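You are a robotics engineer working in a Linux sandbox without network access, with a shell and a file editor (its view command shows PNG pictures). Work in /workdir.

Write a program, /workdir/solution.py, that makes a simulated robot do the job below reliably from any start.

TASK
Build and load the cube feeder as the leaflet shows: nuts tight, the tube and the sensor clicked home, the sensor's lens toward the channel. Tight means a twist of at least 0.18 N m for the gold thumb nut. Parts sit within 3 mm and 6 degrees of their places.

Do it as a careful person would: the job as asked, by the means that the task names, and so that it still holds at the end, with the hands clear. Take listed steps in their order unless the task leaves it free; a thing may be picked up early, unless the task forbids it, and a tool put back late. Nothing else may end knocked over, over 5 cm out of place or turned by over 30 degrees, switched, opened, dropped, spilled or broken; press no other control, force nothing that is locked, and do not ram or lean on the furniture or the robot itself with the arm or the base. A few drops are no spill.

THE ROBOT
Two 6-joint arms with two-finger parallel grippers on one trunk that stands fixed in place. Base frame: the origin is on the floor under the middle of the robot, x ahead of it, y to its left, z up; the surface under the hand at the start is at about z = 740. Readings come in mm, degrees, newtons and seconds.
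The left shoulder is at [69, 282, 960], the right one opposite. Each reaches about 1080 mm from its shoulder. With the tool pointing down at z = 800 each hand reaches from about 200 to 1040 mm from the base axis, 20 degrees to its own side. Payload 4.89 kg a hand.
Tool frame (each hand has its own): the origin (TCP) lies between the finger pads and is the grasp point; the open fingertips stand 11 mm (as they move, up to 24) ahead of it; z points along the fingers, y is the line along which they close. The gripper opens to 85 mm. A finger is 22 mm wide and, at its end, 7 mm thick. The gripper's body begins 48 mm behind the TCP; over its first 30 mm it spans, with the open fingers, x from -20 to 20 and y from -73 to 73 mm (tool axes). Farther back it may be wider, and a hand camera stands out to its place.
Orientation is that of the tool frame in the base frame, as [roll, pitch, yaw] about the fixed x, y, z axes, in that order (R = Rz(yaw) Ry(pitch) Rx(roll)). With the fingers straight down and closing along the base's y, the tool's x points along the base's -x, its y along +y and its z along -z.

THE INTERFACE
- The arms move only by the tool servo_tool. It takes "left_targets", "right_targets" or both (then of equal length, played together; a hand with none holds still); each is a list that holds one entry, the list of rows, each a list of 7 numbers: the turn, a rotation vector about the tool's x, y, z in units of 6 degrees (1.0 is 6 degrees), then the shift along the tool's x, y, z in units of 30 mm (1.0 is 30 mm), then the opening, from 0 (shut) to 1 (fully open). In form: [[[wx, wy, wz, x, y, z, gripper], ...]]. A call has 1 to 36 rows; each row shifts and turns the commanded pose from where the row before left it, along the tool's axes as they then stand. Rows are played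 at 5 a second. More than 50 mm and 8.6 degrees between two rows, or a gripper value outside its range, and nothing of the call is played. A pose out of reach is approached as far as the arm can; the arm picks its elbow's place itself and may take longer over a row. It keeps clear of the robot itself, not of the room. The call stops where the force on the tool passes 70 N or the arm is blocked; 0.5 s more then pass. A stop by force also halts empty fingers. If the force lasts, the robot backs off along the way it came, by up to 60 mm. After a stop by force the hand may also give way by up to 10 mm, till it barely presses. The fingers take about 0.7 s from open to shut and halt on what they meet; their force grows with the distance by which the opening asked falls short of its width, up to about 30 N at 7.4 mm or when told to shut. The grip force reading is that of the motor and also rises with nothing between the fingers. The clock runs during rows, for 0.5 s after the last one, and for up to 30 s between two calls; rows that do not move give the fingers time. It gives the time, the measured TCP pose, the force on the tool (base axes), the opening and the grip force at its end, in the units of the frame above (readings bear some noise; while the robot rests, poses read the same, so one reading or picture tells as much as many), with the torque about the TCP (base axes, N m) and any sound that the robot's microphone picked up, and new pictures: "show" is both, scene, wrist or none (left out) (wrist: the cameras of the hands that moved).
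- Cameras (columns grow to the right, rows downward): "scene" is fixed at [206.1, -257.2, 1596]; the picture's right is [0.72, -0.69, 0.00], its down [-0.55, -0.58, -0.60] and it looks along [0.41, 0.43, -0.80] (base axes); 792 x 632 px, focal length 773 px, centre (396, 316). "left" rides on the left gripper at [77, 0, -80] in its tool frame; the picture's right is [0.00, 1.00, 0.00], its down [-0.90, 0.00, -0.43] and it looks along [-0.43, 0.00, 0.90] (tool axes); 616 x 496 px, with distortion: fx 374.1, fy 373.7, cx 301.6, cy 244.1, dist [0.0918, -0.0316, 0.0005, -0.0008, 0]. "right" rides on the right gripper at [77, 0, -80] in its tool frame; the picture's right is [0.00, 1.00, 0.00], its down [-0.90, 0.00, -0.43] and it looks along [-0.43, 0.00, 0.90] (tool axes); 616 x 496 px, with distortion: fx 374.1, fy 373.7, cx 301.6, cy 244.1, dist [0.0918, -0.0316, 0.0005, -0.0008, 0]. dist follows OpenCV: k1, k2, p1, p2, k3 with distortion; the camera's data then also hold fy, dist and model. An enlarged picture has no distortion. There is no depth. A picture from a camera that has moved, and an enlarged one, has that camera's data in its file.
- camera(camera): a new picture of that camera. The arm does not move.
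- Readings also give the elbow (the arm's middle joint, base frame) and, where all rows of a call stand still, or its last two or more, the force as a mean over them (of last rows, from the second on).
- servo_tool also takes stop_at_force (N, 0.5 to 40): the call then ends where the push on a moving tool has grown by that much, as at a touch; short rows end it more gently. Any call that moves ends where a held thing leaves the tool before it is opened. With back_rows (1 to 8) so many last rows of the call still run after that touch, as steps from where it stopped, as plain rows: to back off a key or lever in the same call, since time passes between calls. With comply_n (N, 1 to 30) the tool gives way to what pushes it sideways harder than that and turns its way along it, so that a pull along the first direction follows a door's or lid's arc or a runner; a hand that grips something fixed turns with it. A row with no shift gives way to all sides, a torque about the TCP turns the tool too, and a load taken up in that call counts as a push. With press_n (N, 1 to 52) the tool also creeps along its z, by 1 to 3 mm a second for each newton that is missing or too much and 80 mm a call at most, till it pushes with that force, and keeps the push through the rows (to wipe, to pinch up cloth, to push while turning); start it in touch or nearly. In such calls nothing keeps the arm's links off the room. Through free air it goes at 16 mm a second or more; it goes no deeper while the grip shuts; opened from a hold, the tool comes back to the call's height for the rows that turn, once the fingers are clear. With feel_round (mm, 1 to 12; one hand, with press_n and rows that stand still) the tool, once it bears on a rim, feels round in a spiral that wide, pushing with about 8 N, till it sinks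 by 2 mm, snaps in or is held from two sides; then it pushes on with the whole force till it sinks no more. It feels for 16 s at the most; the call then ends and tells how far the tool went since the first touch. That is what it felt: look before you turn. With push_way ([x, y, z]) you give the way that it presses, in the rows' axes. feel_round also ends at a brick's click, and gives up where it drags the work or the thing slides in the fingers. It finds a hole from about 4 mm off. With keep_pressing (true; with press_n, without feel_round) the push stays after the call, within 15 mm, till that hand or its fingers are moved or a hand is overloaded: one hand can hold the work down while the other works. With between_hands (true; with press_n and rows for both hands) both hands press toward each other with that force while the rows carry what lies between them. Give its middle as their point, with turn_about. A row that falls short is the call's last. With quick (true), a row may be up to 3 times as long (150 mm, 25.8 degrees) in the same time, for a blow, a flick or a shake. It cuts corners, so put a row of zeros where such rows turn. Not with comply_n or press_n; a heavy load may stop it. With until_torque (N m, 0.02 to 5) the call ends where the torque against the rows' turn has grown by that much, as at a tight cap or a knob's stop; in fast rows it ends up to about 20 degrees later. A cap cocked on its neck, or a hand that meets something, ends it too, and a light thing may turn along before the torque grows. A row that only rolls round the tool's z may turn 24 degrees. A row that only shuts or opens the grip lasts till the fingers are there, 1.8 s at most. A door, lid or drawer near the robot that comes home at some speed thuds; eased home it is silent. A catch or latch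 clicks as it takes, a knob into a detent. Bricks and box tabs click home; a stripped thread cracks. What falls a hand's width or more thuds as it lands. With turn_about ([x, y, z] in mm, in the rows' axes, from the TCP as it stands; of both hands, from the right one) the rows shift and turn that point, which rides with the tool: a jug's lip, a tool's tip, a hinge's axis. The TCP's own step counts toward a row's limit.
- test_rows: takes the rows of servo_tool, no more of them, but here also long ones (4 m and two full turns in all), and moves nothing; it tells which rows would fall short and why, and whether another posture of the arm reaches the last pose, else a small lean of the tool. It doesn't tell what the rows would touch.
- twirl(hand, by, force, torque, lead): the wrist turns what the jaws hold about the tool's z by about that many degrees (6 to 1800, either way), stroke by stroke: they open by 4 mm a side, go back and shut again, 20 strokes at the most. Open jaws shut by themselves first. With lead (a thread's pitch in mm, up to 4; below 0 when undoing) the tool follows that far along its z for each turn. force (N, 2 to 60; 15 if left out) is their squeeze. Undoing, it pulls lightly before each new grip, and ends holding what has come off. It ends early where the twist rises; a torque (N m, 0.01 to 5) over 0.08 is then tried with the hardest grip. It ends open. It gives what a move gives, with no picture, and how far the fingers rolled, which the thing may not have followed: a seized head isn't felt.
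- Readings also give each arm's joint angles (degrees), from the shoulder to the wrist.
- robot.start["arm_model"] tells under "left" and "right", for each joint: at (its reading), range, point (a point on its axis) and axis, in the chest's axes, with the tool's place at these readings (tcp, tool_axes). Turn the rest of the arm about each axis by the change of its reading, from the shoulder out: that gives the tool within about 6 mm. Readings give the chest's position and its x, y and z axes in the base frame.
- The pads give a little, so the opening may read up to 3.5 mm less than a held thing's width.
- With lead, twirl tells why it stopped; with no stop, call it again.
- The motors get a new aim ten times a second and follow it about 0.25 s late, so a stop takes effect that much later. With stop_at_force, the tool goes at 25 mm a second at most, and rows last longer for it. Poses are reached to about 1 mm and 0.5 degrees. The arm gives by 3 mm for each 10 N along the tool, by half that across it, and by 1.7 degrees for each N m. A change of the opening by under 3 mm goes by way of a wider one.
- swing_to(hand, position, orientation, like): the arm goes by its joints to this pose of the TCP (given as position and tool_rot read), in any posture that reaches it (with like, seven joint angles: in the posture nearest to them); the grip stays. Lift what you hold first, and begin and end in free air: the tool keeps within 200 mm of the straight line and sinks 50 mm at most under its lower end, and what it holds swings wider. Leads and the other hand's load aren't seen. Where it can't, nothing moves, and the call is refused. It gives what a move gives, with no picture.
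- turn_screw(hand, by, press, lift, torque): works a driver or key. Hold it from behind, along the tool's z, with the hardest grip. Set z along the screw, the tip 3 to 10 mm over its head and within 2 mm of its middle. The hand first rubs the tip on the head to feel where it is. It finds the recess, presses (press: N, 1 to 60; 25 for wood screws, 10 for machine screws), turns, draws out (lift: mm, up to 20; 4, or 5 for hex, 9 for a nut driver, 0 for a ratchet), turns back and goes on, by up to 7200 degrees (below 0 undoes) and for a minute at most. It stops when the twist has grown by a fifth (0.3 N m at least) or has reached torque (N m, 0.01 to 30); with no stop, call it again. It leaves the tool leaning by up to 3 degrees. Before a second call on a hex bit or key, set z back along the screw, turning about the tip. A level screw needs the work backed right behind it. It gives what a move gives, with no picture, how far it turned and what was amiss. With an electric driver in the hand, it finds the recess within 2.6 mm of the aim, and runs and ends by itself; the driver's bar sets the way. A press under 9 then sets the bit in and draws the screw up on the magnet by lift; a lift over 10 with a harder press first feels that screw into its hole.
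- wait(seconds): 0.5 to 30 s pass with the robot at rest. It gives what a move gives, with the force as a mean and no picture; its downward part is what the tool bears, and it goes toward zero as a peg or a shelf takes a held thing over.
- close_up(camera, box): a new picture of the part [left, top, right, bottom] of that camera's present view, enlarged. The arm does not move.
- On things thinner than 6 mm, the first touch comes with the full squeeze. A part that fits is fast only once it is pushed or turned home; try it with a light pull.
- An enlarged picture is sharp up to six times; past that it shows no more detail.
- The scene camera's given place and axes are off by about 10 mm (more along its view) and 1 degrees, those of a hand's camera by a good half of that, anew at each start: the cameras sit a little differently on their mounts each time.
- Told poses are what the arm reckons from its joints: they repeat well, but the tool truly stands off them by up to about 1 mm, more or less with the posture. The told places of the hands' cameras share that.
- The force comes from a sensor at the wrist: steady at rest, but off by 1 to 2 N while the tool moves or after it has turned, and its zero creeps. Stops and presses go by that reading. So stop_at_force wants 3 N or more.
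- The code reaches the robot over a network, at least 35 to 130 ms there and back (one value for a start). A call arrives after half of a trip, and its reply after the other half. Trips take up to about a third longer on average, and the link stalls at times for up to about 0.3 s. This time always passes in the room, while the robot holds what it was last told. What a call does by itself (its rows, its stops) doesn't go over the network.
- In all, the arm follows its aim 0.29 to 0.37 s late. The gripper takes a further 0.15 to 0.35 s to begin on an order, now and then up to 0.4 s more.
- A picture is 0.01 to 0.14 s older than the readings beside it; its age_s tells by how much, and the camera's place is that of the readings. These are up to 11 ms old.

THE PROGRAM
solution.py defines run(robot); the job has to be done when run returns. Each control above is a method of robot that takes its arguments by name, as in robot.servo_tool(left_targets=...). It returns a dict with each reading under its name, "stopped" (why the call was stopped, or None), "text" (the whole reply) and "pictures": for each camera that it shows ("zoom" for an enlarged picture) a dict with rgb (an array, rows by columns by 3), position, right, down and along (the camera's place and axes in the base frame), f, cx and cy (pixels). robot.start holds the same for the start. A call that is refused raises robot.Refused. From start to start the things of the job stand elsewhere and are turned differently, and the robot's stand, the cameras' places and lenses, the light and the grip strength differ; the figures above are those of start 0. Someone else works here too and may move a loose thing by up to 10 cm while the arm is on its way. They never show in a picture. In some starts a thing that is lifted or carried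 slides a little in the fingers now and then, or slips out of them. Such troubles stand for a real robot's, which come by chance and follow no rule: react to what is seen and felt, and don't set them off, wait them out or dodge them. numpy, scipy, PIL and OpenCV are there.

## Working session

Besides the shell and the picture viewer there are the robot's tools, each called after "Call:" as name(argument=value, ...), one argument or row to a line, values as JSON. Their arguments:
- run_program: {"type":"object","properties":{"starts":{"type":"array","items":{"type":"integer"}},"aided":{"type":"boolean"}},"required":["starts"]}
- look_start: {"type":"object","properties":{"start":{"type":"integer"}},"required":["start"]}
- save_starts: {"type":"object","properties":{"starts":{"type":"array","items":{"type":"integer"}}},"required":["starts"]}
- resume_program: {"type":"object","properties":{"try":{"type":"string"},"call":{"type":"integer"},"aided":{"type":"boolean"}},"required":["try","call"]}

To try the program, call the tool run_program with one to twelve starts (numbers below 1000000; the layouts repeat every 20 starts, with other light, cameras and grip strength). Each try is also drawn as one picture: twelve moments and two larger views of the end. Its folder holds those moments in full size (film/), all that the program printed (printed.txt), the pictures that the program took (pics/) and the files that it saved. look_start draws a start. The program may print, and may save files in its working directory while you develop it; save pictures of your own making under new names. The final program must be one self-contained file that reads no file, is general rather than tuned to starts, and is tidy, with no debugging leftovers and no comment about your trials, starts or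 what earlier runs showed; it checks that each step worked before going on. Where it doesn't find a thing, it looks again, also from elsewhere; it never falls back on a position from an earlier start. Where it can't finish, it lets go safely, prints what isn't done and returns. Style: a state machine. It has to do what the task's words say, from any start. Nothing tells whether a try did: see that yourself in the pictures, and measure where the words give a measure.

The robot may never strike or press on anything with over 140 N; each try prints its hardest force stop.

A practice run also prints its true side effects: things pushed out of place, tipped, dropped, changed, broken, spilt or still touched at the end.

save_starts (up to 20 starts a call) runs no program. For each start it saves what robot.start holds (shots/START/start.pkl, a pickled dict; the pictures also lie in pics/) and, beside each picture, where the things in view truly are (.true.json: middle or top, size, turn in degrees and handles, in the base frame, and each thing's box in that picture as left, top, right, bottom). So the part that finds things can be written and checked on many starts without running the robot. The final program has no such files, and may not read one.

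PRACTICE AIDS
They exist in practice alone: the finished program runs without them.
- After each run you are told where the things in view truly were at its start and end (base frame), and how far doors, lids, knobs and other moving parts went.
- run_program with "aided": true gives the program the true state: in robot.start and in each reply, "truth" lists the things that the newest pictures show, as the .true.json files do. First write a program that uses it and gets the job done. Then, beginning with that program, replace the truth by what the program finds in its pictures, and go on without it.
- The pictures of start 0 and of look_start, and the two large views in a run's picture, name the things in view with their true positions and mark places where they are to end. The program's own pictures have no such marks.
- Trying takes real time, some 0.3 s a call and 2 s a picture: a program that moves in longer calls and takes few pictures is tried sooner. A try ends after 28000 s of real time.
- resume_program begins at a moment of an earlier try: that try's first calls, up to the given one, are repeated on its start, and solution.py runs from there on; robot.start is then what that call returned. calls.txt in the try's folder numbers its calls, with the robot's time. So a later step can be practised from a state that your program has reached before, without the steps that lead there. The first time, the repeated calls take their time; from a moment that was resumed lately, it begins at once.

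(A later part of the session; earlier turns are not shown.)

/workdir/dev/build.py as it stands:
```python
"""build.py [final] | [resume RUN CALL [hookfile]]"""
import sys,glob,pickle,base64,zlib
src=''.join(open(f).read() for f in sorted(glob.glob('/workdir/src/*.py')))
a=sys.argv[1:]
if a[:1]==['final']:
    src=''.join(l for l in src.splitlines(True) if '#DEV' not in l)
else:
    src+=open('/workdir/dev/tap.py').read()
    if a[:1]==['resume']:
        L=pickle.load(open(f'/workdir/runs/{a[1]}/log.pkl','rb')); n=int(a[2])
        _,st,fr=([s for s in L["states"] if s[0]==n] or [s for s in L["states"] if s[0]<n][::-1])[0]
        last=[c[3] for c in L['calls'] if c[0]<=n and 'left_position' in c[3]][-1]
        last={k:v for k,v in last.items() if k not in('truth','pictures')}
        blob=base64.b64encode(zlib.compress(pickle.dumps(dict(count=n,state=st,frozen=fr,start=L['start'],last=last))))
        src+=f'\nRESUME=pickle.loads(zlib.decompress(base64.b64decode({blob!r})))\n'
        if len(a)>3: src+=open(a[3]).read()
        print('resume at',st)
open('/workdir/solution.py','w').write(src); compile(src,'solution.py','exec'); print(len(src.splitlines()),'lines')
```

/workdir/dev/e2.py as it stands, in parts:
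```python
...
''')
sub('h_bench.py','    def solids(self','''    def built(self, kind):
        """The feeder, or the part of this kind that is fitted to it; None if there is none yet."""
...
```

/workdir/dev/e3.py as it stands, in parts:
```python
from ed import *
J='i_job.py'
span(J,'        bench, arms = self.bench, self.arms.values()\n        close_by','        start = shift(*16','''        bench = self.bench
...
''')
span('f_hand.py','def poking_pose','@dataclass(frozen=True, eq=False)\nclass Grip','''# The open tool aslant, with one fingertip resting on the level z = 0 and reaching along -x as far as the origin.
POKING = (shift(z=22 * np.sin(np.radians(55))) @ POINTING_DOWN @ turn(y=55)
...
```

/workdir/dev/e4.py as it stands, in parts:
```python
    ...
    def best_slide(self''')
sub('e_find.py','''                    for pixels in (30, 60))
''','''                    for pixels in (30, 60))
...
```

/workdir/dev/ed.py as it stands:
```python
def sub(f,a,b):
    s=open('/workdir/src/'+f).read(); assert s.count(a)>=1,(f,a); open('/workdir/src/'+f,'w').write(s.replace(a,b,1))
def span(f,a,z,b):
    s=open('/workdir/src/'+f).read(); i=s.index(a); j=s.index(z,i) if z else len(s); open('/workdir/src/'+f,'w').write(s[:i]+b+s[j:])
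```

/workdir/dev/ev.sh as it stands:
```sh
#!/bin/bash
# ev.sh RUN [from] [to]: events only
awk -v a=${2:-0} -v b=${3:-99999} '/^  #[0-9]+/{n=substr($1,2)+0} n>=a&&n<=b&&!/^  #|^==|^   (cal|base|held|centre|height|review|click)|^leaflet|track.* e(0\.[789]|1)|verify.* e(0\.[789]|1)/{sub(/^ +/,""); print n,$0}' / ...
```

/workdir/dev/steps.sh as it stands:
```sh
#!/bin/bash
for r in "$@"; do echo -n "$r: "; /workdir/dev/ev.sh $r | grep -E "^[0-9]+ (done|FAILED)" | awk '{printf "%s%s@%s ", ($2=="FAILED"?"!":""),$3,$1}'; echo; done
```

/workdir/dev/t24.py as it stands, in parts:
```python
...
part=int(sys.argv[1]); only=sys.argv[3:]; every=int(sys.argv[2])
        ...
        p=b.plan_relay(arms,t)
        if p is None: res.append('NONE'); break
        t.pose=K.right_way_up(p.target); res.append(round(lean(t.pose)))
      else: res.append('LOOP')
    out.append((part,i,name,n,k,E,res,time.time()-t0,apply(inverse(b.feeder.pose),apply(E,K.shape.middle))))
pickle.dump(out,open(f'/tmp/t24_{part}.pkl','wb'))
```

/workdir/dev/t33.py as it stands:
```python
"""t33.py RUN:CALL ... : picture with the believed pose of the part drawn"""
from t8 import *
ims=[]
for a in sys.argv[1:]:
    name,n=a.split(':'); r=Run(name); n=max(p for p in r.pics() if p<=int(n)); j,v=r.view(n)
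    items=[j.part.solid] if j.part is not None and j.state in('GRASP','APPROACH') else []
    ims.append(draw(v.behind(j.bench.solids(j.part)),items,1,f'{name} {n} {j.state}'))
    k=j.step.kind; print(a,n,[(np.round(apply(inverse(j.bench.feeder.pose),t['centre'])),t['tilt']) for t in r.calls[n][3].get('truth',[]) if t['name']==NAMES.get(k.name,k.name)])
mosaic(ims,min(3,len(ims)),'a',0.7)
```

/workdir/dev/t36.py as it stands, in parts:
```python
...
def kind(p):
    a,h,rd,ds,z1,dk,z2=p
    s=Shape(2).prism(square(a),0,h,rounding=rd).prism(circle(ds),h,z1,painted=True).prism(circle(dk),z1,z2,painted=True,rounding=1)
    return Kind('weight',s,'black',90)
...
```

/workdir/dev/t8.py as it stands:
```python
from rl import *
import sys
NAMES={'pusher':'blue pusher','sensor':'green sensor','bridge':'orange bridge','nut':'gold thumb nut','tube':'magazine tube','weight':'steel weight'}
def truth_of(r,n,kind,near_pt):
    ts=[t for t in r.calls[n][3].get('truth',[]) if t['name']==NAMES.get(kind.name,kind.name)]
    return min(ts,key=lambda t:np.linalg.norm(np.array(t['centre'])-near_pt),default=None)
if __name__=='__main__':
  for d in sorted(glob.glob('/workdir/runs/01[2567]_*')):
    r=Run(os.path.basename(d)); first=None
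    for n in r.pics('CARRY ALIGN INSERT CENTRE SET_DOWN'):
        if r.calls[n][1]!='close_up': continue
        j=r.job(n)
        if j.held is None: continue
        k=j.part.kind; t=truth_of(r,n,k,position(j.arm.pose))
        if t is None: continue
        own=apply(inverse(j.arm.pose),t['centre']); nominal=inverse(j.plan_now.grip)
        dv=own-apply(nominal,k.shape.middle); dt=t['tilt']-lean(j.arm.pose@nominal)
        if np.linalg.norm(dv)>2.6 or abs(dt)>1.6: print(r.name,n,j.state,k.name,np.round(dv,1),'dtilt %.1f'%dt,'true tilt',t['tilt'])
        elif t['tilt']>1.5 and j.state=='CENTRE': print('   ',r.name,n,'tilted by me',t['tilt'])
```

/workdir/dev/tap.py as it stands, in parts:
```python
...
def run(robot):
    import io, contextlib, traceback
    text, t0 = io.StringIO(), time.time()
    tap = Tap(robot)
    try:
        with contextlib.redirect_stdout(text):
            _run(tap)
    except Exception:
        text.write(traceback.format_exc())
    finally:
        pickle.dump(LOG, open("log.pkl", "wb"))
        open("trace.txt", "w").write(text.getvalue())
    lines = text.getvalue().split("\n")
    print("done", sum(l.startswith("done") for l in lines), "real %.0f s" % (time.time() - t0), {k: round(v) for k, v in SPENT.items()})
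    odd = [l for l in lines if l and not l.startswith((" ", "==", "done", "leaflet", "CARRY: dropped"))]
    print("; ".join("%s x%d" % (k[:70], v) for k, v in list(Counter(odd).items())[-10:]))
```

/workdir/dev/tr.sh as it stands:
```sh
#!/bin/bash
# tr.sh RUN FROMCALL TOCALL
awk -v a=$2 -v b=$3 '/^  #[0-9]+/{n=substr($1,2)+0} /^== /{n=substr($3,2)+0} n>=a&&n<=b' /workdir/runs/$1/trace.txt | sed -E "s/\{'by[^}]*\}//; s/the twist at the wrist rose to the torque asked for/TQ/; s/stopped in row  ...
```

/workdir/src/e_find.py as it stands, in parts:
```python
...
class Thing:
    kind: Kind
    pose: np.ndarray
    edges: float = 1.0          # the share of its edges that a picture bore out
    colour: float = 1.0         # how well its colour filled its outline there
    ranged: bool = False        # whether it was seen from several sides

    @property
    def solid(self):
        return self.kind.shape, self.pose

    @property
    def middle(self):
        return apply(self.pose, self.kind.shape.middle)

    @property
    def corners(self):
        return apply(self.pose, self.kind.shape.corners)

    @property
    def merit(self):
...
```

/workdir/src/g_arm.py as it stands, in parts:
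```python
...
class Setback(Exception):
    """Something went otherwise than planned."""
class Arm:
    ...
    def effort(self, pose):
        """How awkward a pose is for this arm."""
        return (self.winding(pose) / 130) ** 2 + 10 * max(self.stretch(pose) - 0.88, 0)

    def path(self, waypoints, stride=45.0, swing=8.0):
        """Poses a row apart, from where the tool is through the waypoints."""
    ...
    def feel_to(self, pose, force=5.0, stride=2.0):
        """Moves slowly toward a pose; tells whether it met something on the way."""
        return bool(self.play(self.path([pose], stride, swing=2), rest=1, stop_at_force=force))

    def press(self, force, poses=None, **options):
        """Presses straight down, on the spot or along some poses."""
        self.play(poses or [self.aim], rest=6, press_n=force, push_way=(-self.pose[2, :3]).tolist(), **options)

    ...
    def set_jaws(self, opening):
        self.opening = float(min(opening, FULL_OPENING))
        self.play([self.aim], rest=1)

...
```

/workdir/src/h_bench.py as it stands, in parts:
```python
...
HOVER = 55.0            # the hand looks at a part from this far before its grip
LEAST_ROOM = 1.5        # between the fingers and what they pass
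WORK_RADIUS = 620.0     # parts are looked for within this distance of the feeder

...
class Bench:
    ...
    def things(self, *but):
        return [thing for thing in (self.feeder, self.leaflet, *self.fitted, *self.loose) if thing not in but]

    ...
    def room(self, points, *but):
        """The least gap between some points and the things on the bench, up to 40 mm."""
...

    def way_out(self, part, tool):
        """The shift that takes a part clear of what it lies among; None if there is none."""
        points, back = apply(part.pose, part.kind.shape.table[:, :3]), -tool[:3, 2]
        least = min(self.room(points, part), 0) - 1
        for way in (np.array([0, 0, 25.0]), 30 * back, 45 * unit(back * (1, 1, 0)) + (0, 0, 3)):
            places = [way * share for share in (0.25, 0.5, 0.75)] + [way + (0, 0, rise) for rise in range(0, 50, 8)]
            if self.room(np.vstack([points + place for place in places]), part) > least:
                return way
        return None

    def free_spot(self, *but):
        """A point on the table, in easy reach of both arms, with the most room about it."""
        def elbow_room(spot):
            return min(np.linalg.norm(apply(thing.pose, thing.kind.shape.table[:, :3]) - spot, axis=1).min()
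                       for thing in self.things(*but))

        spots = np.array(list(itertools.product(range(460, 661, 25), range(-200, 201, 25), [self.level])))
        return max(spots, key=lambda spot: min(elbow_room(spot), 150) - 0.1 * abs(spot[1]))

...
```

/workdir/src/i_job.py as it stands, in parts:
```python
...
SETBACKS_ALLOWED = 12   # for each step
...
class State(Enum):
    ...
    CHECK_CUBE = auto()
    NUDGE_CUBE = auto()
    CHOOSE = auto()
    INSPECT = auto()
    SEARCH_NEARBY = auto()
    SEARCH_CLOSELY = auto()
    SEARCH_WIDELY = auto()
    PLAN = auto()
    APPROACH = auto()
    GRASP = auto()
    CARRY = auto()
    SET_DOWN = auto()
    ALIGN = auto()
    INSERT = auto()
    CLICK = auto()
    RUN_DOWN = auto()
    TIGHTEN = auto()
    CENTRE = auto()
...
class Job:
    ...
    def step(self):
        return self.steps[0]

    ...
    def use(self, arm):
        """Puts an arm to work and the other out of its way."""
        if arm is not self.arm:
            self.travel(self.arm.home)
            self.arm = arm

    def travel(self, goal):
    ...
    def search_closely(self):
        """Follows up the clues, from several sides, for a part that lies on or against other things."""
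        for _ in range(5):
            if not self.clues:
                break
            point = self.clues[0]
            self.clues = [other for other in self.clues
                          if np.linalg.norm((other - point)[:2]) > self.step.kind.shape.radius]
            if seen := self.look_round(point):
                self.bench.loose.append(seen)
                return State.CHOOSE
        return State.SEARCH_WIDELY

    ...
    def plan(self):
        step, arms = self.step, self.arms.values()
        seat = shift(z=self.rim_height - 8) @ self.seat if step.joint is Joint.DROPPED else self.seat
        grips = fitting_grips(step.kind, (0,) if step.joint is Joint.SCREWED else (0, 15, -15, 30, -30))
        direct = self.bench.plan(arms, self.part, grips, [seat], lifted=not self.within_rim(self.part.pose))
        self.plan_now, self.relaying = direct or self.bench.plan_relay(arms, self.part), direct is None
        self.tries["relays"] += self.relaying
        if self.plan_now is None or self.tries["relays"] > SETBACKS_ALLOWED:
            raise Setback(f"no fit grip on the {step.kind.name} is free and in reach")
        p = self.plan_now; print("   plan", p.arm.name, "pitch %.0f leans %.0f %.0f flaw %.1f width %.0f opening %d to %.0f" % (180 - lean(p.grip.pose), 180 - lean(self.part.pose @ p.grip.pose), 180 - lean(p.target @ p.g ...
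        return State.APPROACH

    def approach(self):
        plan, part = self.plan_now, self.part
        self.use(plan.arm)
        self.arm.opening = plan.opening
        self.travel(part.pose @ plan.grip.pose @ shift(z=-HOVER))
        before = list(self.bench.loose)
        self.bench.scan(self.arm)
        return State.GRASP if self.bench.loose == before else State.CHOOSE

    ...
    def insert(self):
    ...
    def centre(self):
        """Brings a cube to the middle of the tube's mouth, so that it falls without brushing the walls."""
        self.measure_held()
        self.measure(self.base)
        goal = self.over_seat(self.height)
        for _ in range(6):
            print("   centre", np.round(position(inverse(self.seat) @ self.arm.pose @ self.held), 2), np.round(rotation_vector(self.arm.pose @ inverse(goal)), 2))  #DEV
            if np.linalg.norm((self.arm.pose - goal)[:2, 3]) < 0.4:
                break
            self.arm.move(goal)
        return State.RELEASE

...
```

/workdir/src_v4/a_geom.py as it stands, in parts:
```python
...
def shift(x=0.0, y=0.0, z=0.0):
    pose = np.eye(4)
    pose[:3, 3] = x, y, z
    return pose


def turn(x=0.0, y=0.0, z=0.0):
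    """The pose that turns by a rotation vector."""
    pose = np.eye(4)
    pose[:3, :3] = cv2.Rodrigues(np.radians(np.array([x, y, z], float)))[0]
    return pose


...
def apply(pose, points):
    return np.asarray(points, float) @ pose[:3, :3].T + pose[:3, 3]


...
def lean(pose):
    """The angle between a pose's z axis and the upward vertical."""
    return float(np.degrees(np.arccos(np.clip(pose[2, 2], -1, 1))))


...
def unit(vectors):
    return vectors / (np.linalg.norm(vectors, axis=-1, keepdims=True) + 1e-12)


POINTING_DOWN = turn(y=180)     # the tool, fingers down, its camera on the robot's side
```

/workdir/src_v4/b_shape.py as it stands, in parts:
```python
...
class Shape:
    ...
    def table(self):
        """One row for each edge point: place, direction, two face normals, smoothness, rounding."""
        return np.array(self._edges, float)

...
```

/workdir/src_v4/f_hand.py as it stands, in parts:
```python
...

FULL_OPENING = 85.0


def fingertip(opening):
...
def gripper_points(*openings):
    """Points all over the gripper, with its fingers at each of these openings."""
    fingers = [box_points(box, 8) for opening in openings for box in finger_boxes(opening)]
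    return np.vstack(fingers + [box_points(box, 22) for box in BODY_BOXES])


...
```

```bash
cd /workdir; cat > /tmp/e6.py <<'EOF'
import sys; sys.path.insert(0,'/workdir/dev')
from ed import *
sub('e_find.py','''    @property
    def merit(self):''','''    @property
    def points(self):
        return apply(self.pose, self.kind.shape.table[:, :3])

    @property
    def merit(self):''')
span('h_bench.py','    def way_out(self, part, tool):','    def free_spot','''    def lets_pass(self, part, shifts):
        """Whether a part has room at each of these shifts from where it lies."""
        points = part.points
        return self.room(np.vstack([points + way for way in shifts]), part) > min(self.room(points, part), 0) - 1

    def way_out(self, part, tool):
        """The shift that takes a part clear of what it lies among; None if there is none."""
        back = -tool[:3, 2]
        for way in (np.array([0, 0, 25.0]), 30 * back, 45 * unit(back * (1, 1, 0)) + (0, 0, 3)):
            if self.lets_pass(part, [*np.linspace(0, way, 5), *np.linspace(way, way + (0, 0, 48), 7)]):
                return way
        return None

''')
sub('h_bench.py','''            return min(np.linalg.norm(apply(thing.pose, thing.kind.shape.table[:, :3]) - spot, axis=1).min()
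                       for thing in self.things(*but))
''','''            return min(np.linalg.norm(thing.points - spot, axis=1).min() for thing in self.things(*but))
''')
s=open('/workdir/src/h_bench.py').read().rstrip('\n')+'''

    def plan_drag(self, arms, part):
        """An arm, a pose with its shut fingertips on top of a part, and a shift into the open; None if there is none."""
        points, fingers = part.points, gripper_points(0)
        top = points[points[:, 2] > points[:, 2].max() - 2].mean(axis=0)
        ways = [apply(turn(z=angle), (DRAG_LENGTH, 0, 0)) for angle in range(0, 360, 15)]
        ways.sort(key=lambda way: -sum(self.room(np.array([top + way + (0, 0, rise)]), part) for rise in (0, 25, 50)))
        ways = [way for way in ways if self.lets_pass(part, np.linspace(0, way, 8))]
        for way, slant, yaw in itertools.product(ways, (0, 20, 40), range(0, 360, 45)):
            tool = turn(*slant * np.cross((0, 0, 1), unit(way))) @ turn(z=yaw) @ POINTING_DOWN
            tips = apply(tool, fingers)
            tool = shift(*top + 3 * unit(way) - tips[tips[:, 2] < tips[:, 2].min() + 1].mean(axis=0)) @ tool
            poses = [tool @ shift(z=-HOVER / 2), *(shift(*way * share) @ tool for share in (0, 0.5, 1))]
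            able = [arm for arm in arms if all(map(arm.reaches, poses))]
            if able and self.room(np.vstack([apply(pose, fingers) for pose in poses]), part) >= LEAST_ROOM:
                return min(able, key=lambda arm: arm.effort(tool)), tool, way
        return None


'''
open('/workdir/src/h_bench.py','w').write(s)
sub('h_bench.py','WORK_RADIUS =','DRAG_LENGTH = 30.0      # a part that can\'t be gripped is dragged this far\nWORK_RADIUS =')
sub('i_job.py','    APPROACH = auto()\n','    DRAG = auto()\n    APPROACH = auto()\n')
sub('i_job.py','''        if self.plan_now is None or self.tries["relays"] > SETBACKS_ALLOWED:
            raise Setback(f"no fit grip on the {step.kind.name} is free and in reach")
''','''        if self.tries["relays"] > SETBACKS_ALLOWED:
            raise Setback(f"the {step.kind.name} can't be brought to a fit grip")
        if self.plan_now is None:
            return State.DRAG
''')
sub('i_job.py','''    def approach(self):''','''    def drag(self):
        """Where there is no room to grip a part, the fingertips press lightly on it and draw it aside."""
        plan = self.bench.plan_drag(self.arms.values(), self.part)
        if plan is None:
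            raise Setback(f"the {self.part.kind.name} can't be got at")
        arm, tool, way = plan
        print("   drag", arm.name, np.round(way), round(180 - lean(tool)))  #DEV
        self.use(arm)
        arm.set_jaws(0)
        self.travel(tool @ shift(z=-HOVER / 2))
        arm.feel_to(tool, force=4)
        arm.press(5)
        arm.press(5, poses=arm.path([shift(*way) @ arm.aim], stride=3))
        return State.RECOVER

    def approach(self):''')
EOF
python /tmp/e6.py; python dev/build.py; cd dev; python - <<'EOF'
s=open('t24.py').read()
s=s.replace("        if p is None: res.append('NONE'); break\n","""        if p is None:
            d=b.plan_drag(arms,t)
            if d is None: res.append('NONE'); break
            res.append('drag'); t.pose=shift(*d[2])@t.pose; continue
""").replace("range(5)","range(6)")
open('t24.py','w').write(s)
EOF
(python t24.py 0 2 & python t24.py 1 2; wait) ; python t24b.py
```

```text
2202 lines
bridge 56 {'seat': 53, '90 0 seat': 3} time mean 0.3 max 2.9
     
cube 147 {'in': 74, '0 seat': 5, 'NONE': 7, 'seat': 59, 'drag seat': 2} time mean 0.2 max 1.9
     0/88 [ 5 0 31] L0; 0/364 [ 6 1 31] L0; 0/402 [36 44 23] L0; 1/84 [ 6 1 31] L0; 1/236 [ 3 0 31] L0; 1/372 [ 3 0 31] L0; 1/512 [ 3 0 30] L0
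nut 105 {'180 90 0 seat': 10, '90 0 seat': 37, '0 seat': 36, 'seat': 15, 'drag seat': 3, 'drag 0 seat': 2, 'drag 90 0 seat': 1, 'NONE': 1} time mean 3.9 max 9.7
     1/208 [32 38 21] L41
pusher 56 {'in': 18, 'seat': 30, '0 seat': 4, '90 0 seat': 4} time mean 0.3 max 2.7
     
sensor 56 {'90 0 seat': 16, '180 90 0 seat': 1, 'in': 26, '0 seat': 10, 'drag 90 0 seat': 2, '90 90 90 90 90 90 LOOP': 1} time mean 0.7 max 4.0
     1/304 [-88 111 12] L90
tube 49 {'seat': 29, 'in': 3, '90 0 seat': 4, '0 seat': 13} time mean 0.5 max 2.6
     
weight 49 {'in': 30, '0 seat': 6, '90 0 seat': 5, 'seat': 7, 'drag 90 0 seat': 1} time mean 0.4 max 3.8
     
```

```bash
cd /workdir; python - <<'EOF'
import sys; sys.path.insert(0,'/workdir/dev')
from ed import *
sub('i_job.py','''        arm.set_jaws(0)
        self.travel(tool @''','''        arm.set_jaws(BARELY_OPEN)
        self.travel(tool @''')
sub('h_bench.py','part.points, gripper_points(0)','part.points, gripper_points(BARELY_OPEN)')
sub('f_hand.py','FULL_OPENING = 85.0\n','FULL_OPENING = 85.0\nBARELY_OPEN = 1.0\n')
EOF
cat dev/h_one.py; grep "^== PLAN" runs/025_start20/trace.txt | sed -n 8,14p | tr '\n' ' '; python dev/build.py resume 025_start20 364 dev/h_one.py
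```

```text
def HOOK(job):
    Job.run_down = lambda self: State.DONE
== PLAN @229 bridge == PLAN @239 bridge == PLAN @276 bridge == PLAN @298 nut == PLAN @332 nut == PLAN @366 nut == PLAN @407 nut resume at REVIEW
2207 lines
```

```bash
cd /workdir; python dev/build.py resume 025_start20 366 dev/h_one.py
```

```text
resume at CHOOSE
2207 lines
```

Call:
resume_program(
  try="025_start20",
  call=366,
  aided=true,
)

```text
start 20: the program ran to its end; ended at 1003 s after 24 calls; force stops 0; side effects: feeder nut1 is still touched; picture: runs/027_start20/film.png
truly, at the start (base frame, mm): blue pusher middle [532.0, 277.0, 765.0], turned -168.0 degrees; orange bridge middle [774.0, 337.0, 751.0], turned 29.0 degrees; purple cube middle [716.0, -4.0, 752.0], turned -70.0 degrees; white cube middle [839.0, 123.0, 752.0], turned 33.0 degrees; pink cube middle [673.0, -59.0, 752.0], turned 73.0 degrees; steel weight middle [470.0, 130.0, 762.0], turned 9.0 degrees; gold thumb nut middle [807.0, 219.0, 747.0], turned -107.0 degrees; gold thumb nut middle [500.0, 17.0, 747.0], turned 39.0 degrees; magazine tube middle [638.0, -249.0, 771.0], turned 133.0 degrees; green sensor middle [679.0, 438.0, 762.0], turned -127.0 degrees; sensor stand middle [665.0, 505.0, 748.0], turned -90.0 degrees
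truly, at the end (base frame, mm): blue pusher middle [694.0, 210.0, 783.0], turned -90.0 degrees; orange bridge middle [695.0, 160.0, 796.0], turned 90.0 degrees; purple cube middle [716.0, -4.0, 752.0], turned -70.0 degrees; white cube middle [839.0, 123.0, 752.0], turned 33.0 degrees; pink cube middle [673.0, -59.0, 752.0], turned 73.0 degrees; steel weight middle [470.0, 130.0, 762.0], turned 9.0 degrees; gold thumb nut middle [751.0, 160.0, 806.0], turned -101.0 degrees; gold thumb nut middle [639.0, 160.0, 800.0], turned 12.0 degrees; magazine tube middle [638.0, -249.0, 771.0], turned 133.0 degrees; green sensor middle [743.0, 85.0, 772.0], turned -90.0 degrees; feeder leaflet middle [980.0, 137.0, 873.0], turned -91.0 degrees; sensor stand middle [665.0, 505.0, 748.0], turned -90.0 degrees
done 0 real 31 s {'servo_tool': 20, 'camera': 2, 'close_up': 3}
```

```bash
cd /workdir; dev/tr.sh 027_start20 366 376 | cut -c1-150; dev/ev.sh 027_start20 | grep -vE "e0\.[0-4]" | head -20
```

```text
== CHOOSE @366 nut
== PLAN @366 nut
== DRAG @366 nut
drag left [-29.   8.   0.] 0
#367 r n19  t964 p[479.2 -480.0 1059.3] r[179.9 0.1 -179.9] f[1.2 1.6 0.9] tz-0.02 w85.3 g0 
#368 l n1  t966 p[479.3 479.0 1059.8] r[179.8 0.1 179.9] f[-0.5 -0.1 0.0] tz-0.04 w0.0 g33 
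#369 l n19  t970 p[878.0 333.9 815.2] r[179.8 0.1 179.9] f[-0.7 -0.4 -0.3] tz-0.03 w0.0 g32 
#370 l n15  t974 p[878.5 336.0 787.6] r[179.8 0.1 179.8] f[0.4 0.2 2.0] tz0.00 w0.0 g33 
#371 l n6 {'press_n': 5} t976 p[878.5 335.8 787.5] r[179.8 0.3 179.9] f[1.6 0.2 4.2] tz0.01 w0.0 g33 
#372 l n16 {'press_n': 5} t980 p[849.0 344.1 764.3] r[179.8 0.1 179.9] f[-0.1 -0.1 0.2] tz0.00 w0.0 g33 
== RECOVER @372 nut
#373 l n6  t982 p[849.1 344.3 819.8] r[179.8 0.1 179.9] f[0.3 -0.2 -0.4] tz-0.02 w0.0 g33 
== CHOOSE @373 nut
== SEARCH_NEARBY @373 nut
#374 l n7  t984 p[866.1 318.1 973.9] r[-180.0 -0.1 179.8] f[0.1 0.2 -0.3] tz-0.01 w85.3 g0 
seen nut [872.1 325.7 748. ] yaw -2.2 lean 0.0 e0.96 c0.87 1.0
== CHOOSE @376 nut
== PLAN @376 nut
plan left pitch 0 leans 0 0 flaw 0.0 width 26 opening 50 to 0  
== APPROACH @376 nut
 drag left [-29 8. 0.] 0
374 seen nut [872 325 748 ] y-2.2 L0.0 e0.96 c0.87 1.0
374 plan left pitch 0 leans 0 0 flaw 0.0 w 26 o 50 to 0 
```

```bash
cd /workdir; cp -r src src_v5; python dev/build.py; sed -i 's/^SEED, DROPS, FAR, NUTS = .*/SEED, DROPS, FAR, NUTS = 4, 1, 110, True/' dev/x_slip.py; cat dev/x_slip.py >> solution.py; python - <<'EOF'
s=open('/workdir/dev/tap.py').read()
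s=s.replace('''"leaflet", "CARRY: dropped"))]''','''"leaflet", "CARRY: dropped", "not done")) and "not at its seat" not in l]''').replace('k[:70]','k[:50]')
open('/workdir/dev/tap.py','w').write(s)
EOF
python dev/build.py; cat dev/x_slip.py >> solution.py
```

```text
2203 lines
2203 lines
```

Call:
run_program(
  starts=[50,51,52,53,54,56,57,58],
  aided=true,
)

```text
start 50: the program ran to its end; ended at 1190 s after 490 calls; force stops 0; side effects: none; picture: runs/028_start50/film.png
truly, at the start (base frame, mm): blue pusher middle [560.0, 123.0, 765.0], turned 142.0 degrees; orange bridge middle [763.0, 281.0, 751.0], turned 43.0 degrees; purple cube middle [835.0, -44.0, 752.0], turned -25.0 degrees; white cube middle [786.0, -114.0, 752.0], turned 102.0 degrees; pink cube middle [875.0, 90.0, 752.0], turned 30.0 degrees; steel weight middle [835.0, -121.0, 762.0], turned -123.0 degrees; gold thumb nut middle [624.0, -63.0, 747.0], turned 53.0 degrees; gold thumb nut middle [552.0, 25.0, 747.0], turned 79.0 degrees; magazine tube middle [767.0, -216.0, 771.0], turned -176.0 degrees; green sensor middle [542.0, 209.0, 762.0], turned 55.0 degrees
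truly, at the end (base frame, mm): blue pusher middle [745.0, 110.0, 783.0], turned -90.0 degrees; orange bridge middle [551.0, -125.0, 751.0], turned -90.0 degrees; purple cube middle [835.0, -44.0, 752.0], turned -25.0 degrees; white cube middle [786.0, -114.0, 752.0], turned 102.0 degrees; pink cube middle [875.0, 90.0, 752.0], turned 30.0 degrees; steel weight middle [835.0, -121.0, 762.0], turned -123.0 degrees; gold thumb nut middle [624.0, -63.0, 747.0], turned 53.0 degrees; gold thumb nut middle [552.0, 25.0, 747.0], turned 79.0 degrees; magazine tube middle [767.0, -216.0, 771.0], turned -176.0 degrees; green sensor middle [793.0, -15.0, 772.0], turned 90.0 degrees; sensor stand middle [715.0, 405.0, 748.0], turned -90.0 degrees
done 2 real 1917 s {'servo_tool': 926, 'camera': 70, 'close_up': 147}
CARRY: the fingers are empty x4; GRASP: the bridge is no longer where it was x4; PLAN: the bridge can't be brought to a fit grip x7; FAILED bridge on the studs x1

start 51: the program ran to its end; ended at 2046 s after 845 calls; force stops 0; side effects: none; picture: runs/028_start51/film.png
truly, at the start (base frame, mm): blue pusher middle [525.0, 295.0, 765.0], turned -23.0 degrees; orange bridge middle [723.0, 331.0, 751.0], turned -41.0 degrees; purple cube middle [477.0, 72.0, 752.0], turned 48.0 degrees; white cube middle [549.0, 32.0, 752.0], turned 156.0 degrees; pink cube middle [688.0, -269.0, 752.0], turned -68.0 degrees; steel weight middle [763.0, 0.0, 762.0], turned 45.0 degrees; gold thumb nut middle [716.0, -135.0, 747.0], turned -15.0 degrees; gold thumb nut middle [761.0, 150.0, 747.0], turned 171.0 degrees; magazine tube middle [520.0, -229.0, 771.0], turned 14.0 degrees; green sensor middle [523.0, 135.0, 762.0], turned -11.0 degrees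; sensor stand middle [615.0, 405.0, 748.0], turned -90.0 degrees
truly, at the end (base frame, mm): blue pusher middle [644.0, 110.0, 783.0], turned -89.0 degrees; orange bridge middle [645.0, 59.0, 796.0], turned -90.0 degrees; purple cube middle [646.0, 60.0, 770.0], turned 33.0 degrees; white cube middle [645.0, 59.0, 795.0], turned 2.0 degrees; pink cube middle [646.0, 59.0, 820.0], turned -179.0 degrees; steel weight middle [645.0, 59.0, 855.0], turned 92.0 degrees; gold thumb nut middle [701.0, 60.0, 800.0], turned -72.0 degrees; gold thumb nut middle [589.0, 60.0, 800.0], turned 169.0 degrees; magazine tube middle [645.0, 59.0, 824.0], turned 1.0 degrees; green sensor middle [693.0, -15.0, 772.0], turned -89.0 degrees; sensor stand middle [615.0, 405.0, 748.0], turned -90.0 degrees; scrap tray middle [665.0, 600.0, 751.0], turned -93.0 degrees; black thumb nut middle [525.0, 745.0, 747.0], turned 90.0 degrees
done 12 real 2990 s {'servo_tool': 1374, 'camera': 155, 'close_up': 215, 'twirl': 547}
CARRY: the fingers are empty x10; GRASP: the tube is no longer where it was x1

start 52: the program ran to its end; ended at 1650 s after 605 calls; force stops 0; side effects: none; picture: runs/028_start52/film.png
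truly, at the start (base frame, mm): blue pusher middle [510.0, 319.0, 765.0], turned 131.0 degrees; orange bridge middle [524.0, 176.0, 751.0], turned 50.0 degrees; purple cube middle [818.0, 35.0, 752.0], turned -49.0 degrees; white cube middle [583.0, -240.0, 752.0], turned 35.0 degrees; pink cube middle [598.0, -160.0, 752.0], turned 144.0 degrees; steel weight middle [553.0, -9.0, 762.0], turned 169.0 degrees; gold thumb nut middle [738.0, -251.0, 747.0], turned 77.0 degrees; gold thumb nut middle [659.0, -142.0, 747.0], turned 32.0 degrees; magazine tube middle [739.0, -362.0, 771.0], turned -88.0 degrees; green sensor middle [623.0, 260.0, 762.0], turned -169.0 degrees; sensor stand middle [665.0, 355.0, 748.0], turned -90.0 degrees; feeder leaflet middle [967.0, -11.0, 873.0], turned -94.0 degrees
truly, at the end (base frame, mm): blue pusher middle [696.0, 61.0, 783.0], turned -90.0 degrees; orange bridge middle [695.0, 10.0, 796.0], turned 90.0 degrees; white cube middle [583.0, -240.0, 752.0], turned 35.0 degrees; pink cube middle [596.0, -160.0, 752.0], turned 146.0 degrees; steel weight middle [553.0, -9.0, 762.0], turned 169.0 degrees; gold thumb nut middle [751.0, 10.0, 800.0], turned 0.0 degrees; gold thumb nut middle [639.0, 10.0, 800.0], turned -151.0 degrees; magazine tube middle [437.0, 173.0, 757.0], turned -42.0 degrees; green sensor middle [743.0, -65.0, 772.0], turned -90.0 degrees; scrap tray middle [715.0, 550.0, 751.0], turned -93.0 degrees
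done 6 real 2439 s {'servo_tool': 916, 'camera': 87, 'close_up': 155, 'twirl': 483}
CARRY: the fingers are empty x8; GRASP: the fingers are empty x1; GRASP: the tube is no longer where it was x1; APPROACH: the move fell short x1; RECOVER: the move fell short x10; FAILED tube clicked into the bridge x1; GIVE_UP: the move fell short x1

start 53: the program ran to its end; ended at 2007 s after 839 calls; force stops 0; side effects: none; picture: runs/028_start53/film.png
truly, at the start (base frame, mm): blue pusher middle [527.0, 433.0, 765.0], turned -121.0 degrees; orange bridge middle [824.0, 451.0, 751.0], turned -177.0 degrees; purple cube middle [627.0, 114.0, 752.0], turned -142.0 degrees; white cube middle [595.0, 212.0, 752.0], turned -168.0 degrees; pink cube middle [526.0, 83.0, 752.0], turned 53.0 degrees; steel weight middle [636.0, -109.0, 762.0], turned 13.0 degrees; gold thumb nut middle [752.0, -281.0, 747.0], turned -44.0 degrees; gold thumb nut middle [793.0, -69.0, 747.0], turned -124.0 degrees; magazine tube middle [733.0, -223.0, 771.0], turned -68.0 degrees; green sensor middle [634.0, 494.0, 762.0], turned -120.0 degrees; sensor stand middle [715.0, 505.0, 748.0], turned -90.0 degrees; feeder leaflet middle [1028.0, 205.0, 873.0], turned -89.0 degrees
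truly, at the end (base frame, mm): blue pusher middle [745.0, 213.0, 783.0], turned -90.0 degrees; orange bridge middle [745.0, 160.0, 796.0], turned -90.0 degrees; purple cube middle [745.0, 162.0, 770.0], turned 0.0 degrees; white cube middle [745.0, 160.0, 795.0], turned 178.0 degrees; pink cube middle [746.0, 160.0, 820.0], turned 175.0 degrees; steel weight middle [745.0, 160.0, 855.0], turned -179.0 degrees; gold thumb nut middle [801.0, 160.0, 800.0], turned -132.0 degrees; gold thumb nut middle [689.0, 160.0, 800.0], turned -11.0 degrees; magazine tube middle [745.0, 160.0, 824.0], turned 180.0 degrees; green sensor middle [793.0, 85.0, 772.0], turned -90.0 degrees; sensor stand middle [715.0, 505.0, 748.0], turned -90.0 degrees
done 10 real 2981 s {'servo_tool': 1446, 'camera': 139, 'close_up': 239, 'twirl': 483}
CARRY: the fingers are empty x10

start 54: the program ran to its end; ended at 2430 s after 1006 calls; force stops 0; side effects: none; picture: runs/028_start54/film.png
truly, at the start (base frame, mm): blue pusher middle [659.0, 233.0, 765.0], turned -117.0 degrees; orange bridge middle [451.0, 153.0, 751.0], turned -162.0 degrees; purple cube middle [708.0, -273.0, 752.0], turned 125.0 degrees; white cube middle [788.0, -311.0, 752.0], turned 121.0 degrees; pink cube middle [596.0, -334.0, 752.0], turned 56.0 degrees; steel weight middle [506.0, -24.0, 762.0], turned 25.0 degrees; gold thumb nut middle [564.0, -182.0, 747.0], turned 51.0 degrees; gold thumb nut middle [666.0, -181.0, 747.0], turned 12.0 degrees; magazine tube middle [519.0, -110.0, 771.0], turned 126.0 degrees; green sensor middle [598.0, 166.0, 762.0], turned 97.0 degrees; sensor stand middle [615.0, 355.0, 748.0], turned -90.0 degrees
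truly, at the end (base frame, mm): blue pusher middle [479.0, -181.0, 753.0], turned 135.0 degrees; orange bridge middle [646.0, 9.0, 796.0], turned -90.0 degrees; white cube middle [645.0, 10.0, 795.0], turned -180.0 degrees; pink cube middle [647.0, 9.0, 820.0], turned 89.0 degrees; steel weight middle [647.0, 9.0, 855.0], turned 0.0 degrees; gold thumb nut middle [701.0, 10.0, 800.0], turned 168.0 degrees; gold thumb nut middle [589.0, 10.0, 800.0], turned 13.0 degrees; magazine tube middle [646.0, 9.0, 824.0], turned 90.0 degrees; green sensor middle [693.0, -65.0, 772.0], turned -89.0 degrees; sensor stand middle [615.0, 355.0, 748.0], turned -90.0 degrees; scrap tray middle [665.0, 550.0, 751.0], turned -93.0 degrees; black thumb nut middle [525.0, 695.0, 747.0], turned 90.0 degrees
done 9 real 3371 s {'servo_tool': 1591, 'camera': 169, 'close_up': 254, 'twirl': 484}
CARRY: the fingers are empty x10; PLAN: the pusher can't be brought to a fit grip x12; FAILED pusher in the channel x1; GRASP: the tube is no longer where it was x1; GRASP: the white cube is no longer where it was x1; DRAG: the white cube can't be got at x1

start 56: the program ran to its end; ended at 2638 s after 962 calls; force stops 2, the hardest at 70 N; side effects: none; picture: runs/028_start56/film.png
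truly, at the start (base frame, mm): blue pusher middle [593.0, 144.0, 765.0], turned -91.0 degrees; orange bridge middle [836.0, 376.0, 751.0], turned 81.0 degrees; purple cube middle [719.0, -84.0, 752.0], turned -119.0 degrees; white cube middle [508.0, -28.0, 752.0], turned -126.0 degrees; pink cube middle [633.0, -24.0, 752.0], turned -52.0 degrees; steel weight middle [862.0, -11.0, 762.0], turned 141.0 degrees; gold thumb nut middle [869.0, 188.0, 747.0], turned 112.0 degrees; gold thumb nut middle [880.0, 54.0, 747.0], turned -40.0 degrees; magazine tube middle [593.0, 46.0, 771.0], turned 73.0 degrees; green sensor middle [662.0, 254.0, 762.0], turned 59.0 degrees; sensor stand middle [715.0, 455.0, 748.0], turned -90.0 degrees
truly, at the end (base frame, mm): blue pusher middle [746.0, 161.0, 783.0], turned -90.0 degrees; orange bridge middle [745.0, 110.0, 796.0], turned 90.0 degrees; purple cube middle [745.0, 109.0, 770.0], turned -151.0 degrees; white cube middle [745.0, 110.0, 795.0], turned -2.0 degrees; pink cube middle [745.0, 111.0, 820.0], turned 0.0 degrees; steel weight middle [746.0, 109.0, 855.0], turned -89.0 degrees; gold thumb nut middle [689.0, 110.0, 800.0], turned -37.0 degrees; magazine tube middle [745.0, 110.0, 824.0], turned 90.0 degrees; green sensor middle [850.0, 112.0, 751.0], turned 72.0 degrees; sensor stand middle [715.0, 455.0, 748.0], turned -90.0 degrees
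done 8 real 4217 s {'servo_tool': 2024, 'camera': 181, 'close_up': 247, 'twirl': 244}
CARRY: the fingers are empty x10; GRASP: the fingers met something x11; PLAN: the sensor can't be brought to a fit grip x1; FAILED sensor clicked into its socket x1; the nut doesn't show anywhere x1; FAILED second nut tight x1; NUDGE_CUBE: the first cube is off its place, and c x1

start 57: the program ran to its end; ended at 2692 s after 1125 calls; force stops 0; side effects: feeder nut2 on the floor; picture: runs/028_start57/film.png
truly, at the start (base frame, mm): blue pusher middle [592.0, 271.0, 765.0], turned -147.0 degrees; orange bridge middle [836.0, 368.0, 751.0], turned 33.0 degrees; purple cube middle [744.0, -328.0, 752.0], turned 171.0 degrees; white cube middle [474.0, 78.0, 752.0], turned -108.0 degrees; pink cube middle [646.0, -165.0, 752.0], turned 153.0 degrees; steel weight middle [565.0, -159.0, 762.0], turned -144.0 degrees; gold thumb nut middle [505.0, -182.0, 747.0], turned 118.0 degrees; gold thumb nut middle [680.0, -244.0, 747.0], turned -102.0 degrees; magazine tube middle [612.0, -101.0, 771.0], turned 135.0 degrees; green sensor middle [666.0, 243.0, 762.0], turned 133.0 degrees; sensor stand middle [615.0, 405.0, 748.0], turned -90.0 degrees; feeder leaflet middle [865.0, -35.0, 873.0], turned -86.0 degrees
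truly, at the end (base frame, mm): orange bridge middle [645.0, 60.0, 796.0], turned 90.0 degrees; purple cube middle [644.0, 59.0, 770.0], turned 91.0 degrees; white cube middle [646.0, 60.0, 795.0], turned -90.0 degrees; pink cube middle [645.0, 59.0, 820.0], turned 63.0 degrees; steel weight middle [645.0, 60.0, 855.0], turned -180.0 degrees; gold thumb nut middle [589.0, 60.0, 800.0], turned 104.0 degrees; magazine tube middle [645.0, 60.0, 824.0], turned 180.0 degrees; sensor stand middle [615.0, 405.0, 748.0], turned -90.0 degrees; scrap tray middle [665.0, 600.0, 751.0], turned -93.0 degrees; black thumb nut middle [525.0, 745.0, 747.0], turned 90.0 degrees
done 9 real 4411 s {'servo_tool': 1984, 'camera': 226, 'close_up': 313, 'twirl': 235}
CARRY: the fingers are empty x10; VERIFY: the sensor is not home x1; the nut doesn't show anywhere x1; FAILED second nut tight x1; CARRY: there is no clear way x1

start 58: the program ran to its end; ended at 1947 s after 762 calls; force stops 0; side effects: none; picture: runs/028_start58/film.png
truly, at the start (base frame, mm): blue pusher middle [538.0, 264.0, 765.0], turned 56.0 degrees; orange bridge middle [721.0, 299.0, 751.0], turned 112.0 degrees; purple cube middle [555.0, 35.0, 752.0], turned -82.0 degrees; white cube middle [507.0, -130.0, 752.0], turned -95.0 degrees; pink cube middle [530.0, -201.0, 752.0], turned 49.0 degrees; steel weight middle [652.0, -105.0, 762.0], turned -153.0 degrees; gold thumb nut middle [598.0, -238.0, 747.0], turned 53.0 degrees; gold thumb nut middle [747.0, -142.0, 747.0], turned 140.0 degrees; magazine tube middle [791.0, -237.0, 771.0], turned 15.0 degrees; green sensor middle [781.0, 401.0, 762.0], turned 165.0 degrees; feeder leaflet middle [918.0, 111.0, 873.0], turned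 -90.0 degrees; sensor stand middle [615.0, 405.0, 748.0], turned -90.0 degrees
truly, at the end (base frame, mm): orange bridge middle [645.0, 60.0, 796.0], turned 90.0 degrees; purple cube middle [646.0, 59.0, 770.0], turned -80.0 degrees; white cube middle [646.0, 62.0, 795.0], turned -54.0 degrees; pink cube middle [646.0, 61.0, 820.0], turned 126.0 degrees; steel weight middle [646.0, 60.0, 855.0], turned -91.0 degrees; gold thumb nut middle [701.0, 60.0, 800.0], turned -4.0 degrees; gold thumb nut middle [589.0, 60.0, 800.0], turned 131.0 degrees; magazine tube middle [645.0, 60.0, 824.0], turned 0.0 degrees; sensor stand middle [615.0, 405.0, 748.0], turned -90.0 degrees; scrap tray middle [665.0, 600.0, 751.0], turned -93.0 degrees; black thumb nut middle [525.0, 745.0, 747.0], turned 90.0 degrees
done 11 real 2858 s {'servo_tool': 1234, 'camera': 146, 'close_up': 207, 'twirl': 467}
CARRY: the fingers are empty x9; NUDGE_CUBE: the first cube is off its place, and c x3
```

```bash
cd /workdir; dev/steps.sh 028_start{50,52,54,56,57,58}; f() { dev/ev.sh $1 $2 $3 | grep -vE "(located|verify|seen).* e0\.[0-4]" | head -$4; }; echo 50; grep -E "verify sensor" runs/028_start50/trace.txt | cut -c1-150 | tail -2;  f 028_start50 100 300 42
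```

```text
028_start50: pusher@120 sensor@234 !bridge@486 
028_start52: pusher@160 pusher@176 sensor@265 bridge@313 first@423 second@512 !tube@602 
028_start54: !pusher@354 sensor@451 bridge@509 first@596 second@670 tube@744 purple@810 white@921 pink@962 weight@1001 
028_start56: pusher@120 !sensor@370 bridge@417 first@503 !second@636 tube@679 purple@725 white@781 pink@866 weight@953 
028_start57: pusher@119 sensor@207 bridge@322 first@412 !second@495 tube@560 purple@644 white@730 pink@793 weight@1116 
028_start58: pusher@176 pusher@192 sensor@254 bridge@315 first@365 second@416 tube@457 purple@527 white@585 pink@631 weight@745 
50
   verify sensor [793.4 -14.1 773.2] yaw -89.6 lean 0.4 e0.79 c0.83 [ 0.06 -0.2  -0.52] [0.  0.4 0.2] [1.2, 0.84, 0.87]
100 seen pusher [ 460 -124 764] y43 L0.0 e0.75 c0.97 1.0
100 plan left pitch 0 leans 0 0 flaw 0.0 w 18 o 42 to 0 
120 done: pusher in the channel
123 plan right pitch 0 leans 0 0 flaw 0.0 w 22 o 46 to 0 
137 CARRY: the fingers are empty
153 clue [745 20 775 ] 3
153 located sensor [746 15 776] y34 L56 e0.83 c0.93 -0.43 757
153 drag left [ -0. -30 0.] 0
173 clue [741 -8.8 775] 3
173 located sensor [743 -15 771] y6.4 L87 e0.69 c0.92 -0.58 756
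173 plan left pitch 90 leans 9 10 flaw 0.3 w 44 o 60 to 90 relay 
179 track sensor [743 -15 771] y7.2 L87 e0.68 c0.94 [-0.52 -0.3 0. ]
189 seen sensor [ 475 -109 750] y44 L90 e0.84 c0.97 1.0
196 clue [ 475 -109 750] 3
196 located sensor [ 476 -109 750] y58 L88 e0.73 c0.91 40 738
196 plan left pitch 50 leans 39 50 flaw 0.6 w 24 o 48 to 0 relay 
212 seen sensor [ 458 -123 761] y137 L0.0 e0.78 c0.97 1.0
212 plan right pitch 0 leans 0 0 flaw 0.0 w 24 o 48 to 0 
234 done: sensor clicked into its socket
237 plan left pitch 0 leans 0 0 flaw 0.0 w 44 o 68 to 0 
251 CARRY: the fingers are empty
254 seen bridge [786 210 752] y86 L180 e0.84 c0.96 1.0
261 clue [786 210 752] 3
261 located bridge [788 210 750] y86 L179 e1.00 c0.97 3.98 739
261 plan right pitch 140 leans 40 50 flaw 4.1 w 50 o 59 to 90 relay 
264 track bridge [792 211 750] y86 L179 e0.56 c0.98 [4.42 0.49 0. ]
268 track bridge [796 206 750] y86 L179 e0.58 c0.66 [ 3.91 -4.41 0. ]
279 seen bridge [ 393 -124 752] y89 L180 e0.77 c0.99 1.0
286 clue [ 393 -124 752] 3
286 located bridge [ 392 -124 751] y89 L179 e1.00 c0.97 40 740
286 plan right pitch 130 leans 50 40 flaw 0.8 w 50 o 74 to 90 relay 
```

```bash
cd /workdir; dev/tr.sh 028_start50 212 232 | grep -E "track|held|click|height" | cut -c1-110; dev/tr.sh 028_start50 268 279 | cut -c1-130;  cd dev; python t33.py 028_start50:214 028_start50:219 028_start50:234 028_start50:265 028_start50:272 028_start50:275
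```

```text
track sensor [ 460.1 -123.8  761.6] yaw 134.3 lean 0.0 e0.77 c0.83 [ 1.16 -0.45  0.  ]
track sensor [ 460.2 -124.   761.6] yaw 134.3 lean 0.0 e0.72 c0.87 [ 0.16 -0.24  0.  ]
held sensor [ 460.5 -123.8  786.8] yaw 134.3 lean 0.0 e0.62 c0.87 [ 0.19  0.34 -0.16] [-0.  0. -0.]
held sensor [793.7 -14.  798.3] yaw -90.0 lean 0.1 e0.60 c0.86 [ 0.2  -0.2  -0.69] [-0.   0.   0.2]
height -0.1 [-0.14  0.09 -0.1 ]
click True -0.1
#268 r n9  t664 p[728.8 215.6 767.5] r[-179.9 40.0 176.5] f[-0.5 -0.6 -0.8] tz0.05 w59.1 g0 
track bridge [796.6 206.9 750.3] yaw 86.4 lean 179.9 e0.58 c0.66 [ 3.91 -4.41  0.  ]
#270 r n4  t666 p[732.1 210.6 767.5] r[-179.9 40.0 176.5] f[0.6 0.5 -0.3] tz-0.06 w59.1 g0 
#271 r n1  t668 p[732.1 210.6 767.7] r[-179.9 40.0 176.5] f[0.7 -0.1 -0.3] tz0.00 w50.8 g35 
#272 r n6  t670 p[732.2 210.6 792.2] r[-179.9 39.9 176.5] f[-0.7 -0.4 -0.5] tz0.02 w50.8 g34 
== CARRY @272 bridge
held bridge [796.  206.4 775.4] yaw 86.6 lean 179.7 e0.38 c0.80 [ 0.02 -0.13 -1.06] [ 0.   0.  -0.3]
#274 r n23  t676 p[467.0 -124.6 902.3] r[-180.0 -50.2 179.9] f[-3.0 -4.6 1.4] tz-0.56 w49.9 g33 
== SET_DOWN @274 bridge
held bridge [ 437.2 -124.1  843.1] yaw 90.1 lean 78.0 e0.86 c0.74 [10.3   0.58  7.48] [-0.  11.7 -0.4]
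#276 r n4  t678 p[465.9 -124.9 884.4] r[-179.5 -38.2 179.6] f[-2.7 -4.1 0.2] tz-0.42 w49.9 g33 
#277 r n13  t681 p[465.8 -124.9 873.1] r[-179.5 -38.3 179.6] f[-0.2 -0.8 0.0] tz-0.06 w49.9 g33 
#278 r n5  t684 p[465.9 -125.1 873.0] r[-179.5 -38.3 179.3] f[0.2 -0.2 0.9] tz-0.01 w60.5 g0 
#279 r n6  t686 p[500.2 -125.3 915.8] r[-179.5 -38.3 179.3] f[-0.3 0.1 0.1] tz-0.01 w60.5 g0 
seen bridge [ 393.1 -124.3  752.6] yaw 89.7 lean 180.0 e0.77 c0.99 1.0
028_start50:214 214 [(array([ 184., -287.,   22.]), 0)]
028_start50:219 218 [(array([ 184., -287.,   22.]), 0)]
028_start50:234 227 [(array([76., 49., 57.]), 0)]
028_start50:265 265 [(array([-149.,   43.,    9.]), 180)]
028_start50:272 269 [(array([-149.,   43.,    9.]), 180)]
028_start50:275 275 [(array([ 185., -298.,  100.]), 87)]
```

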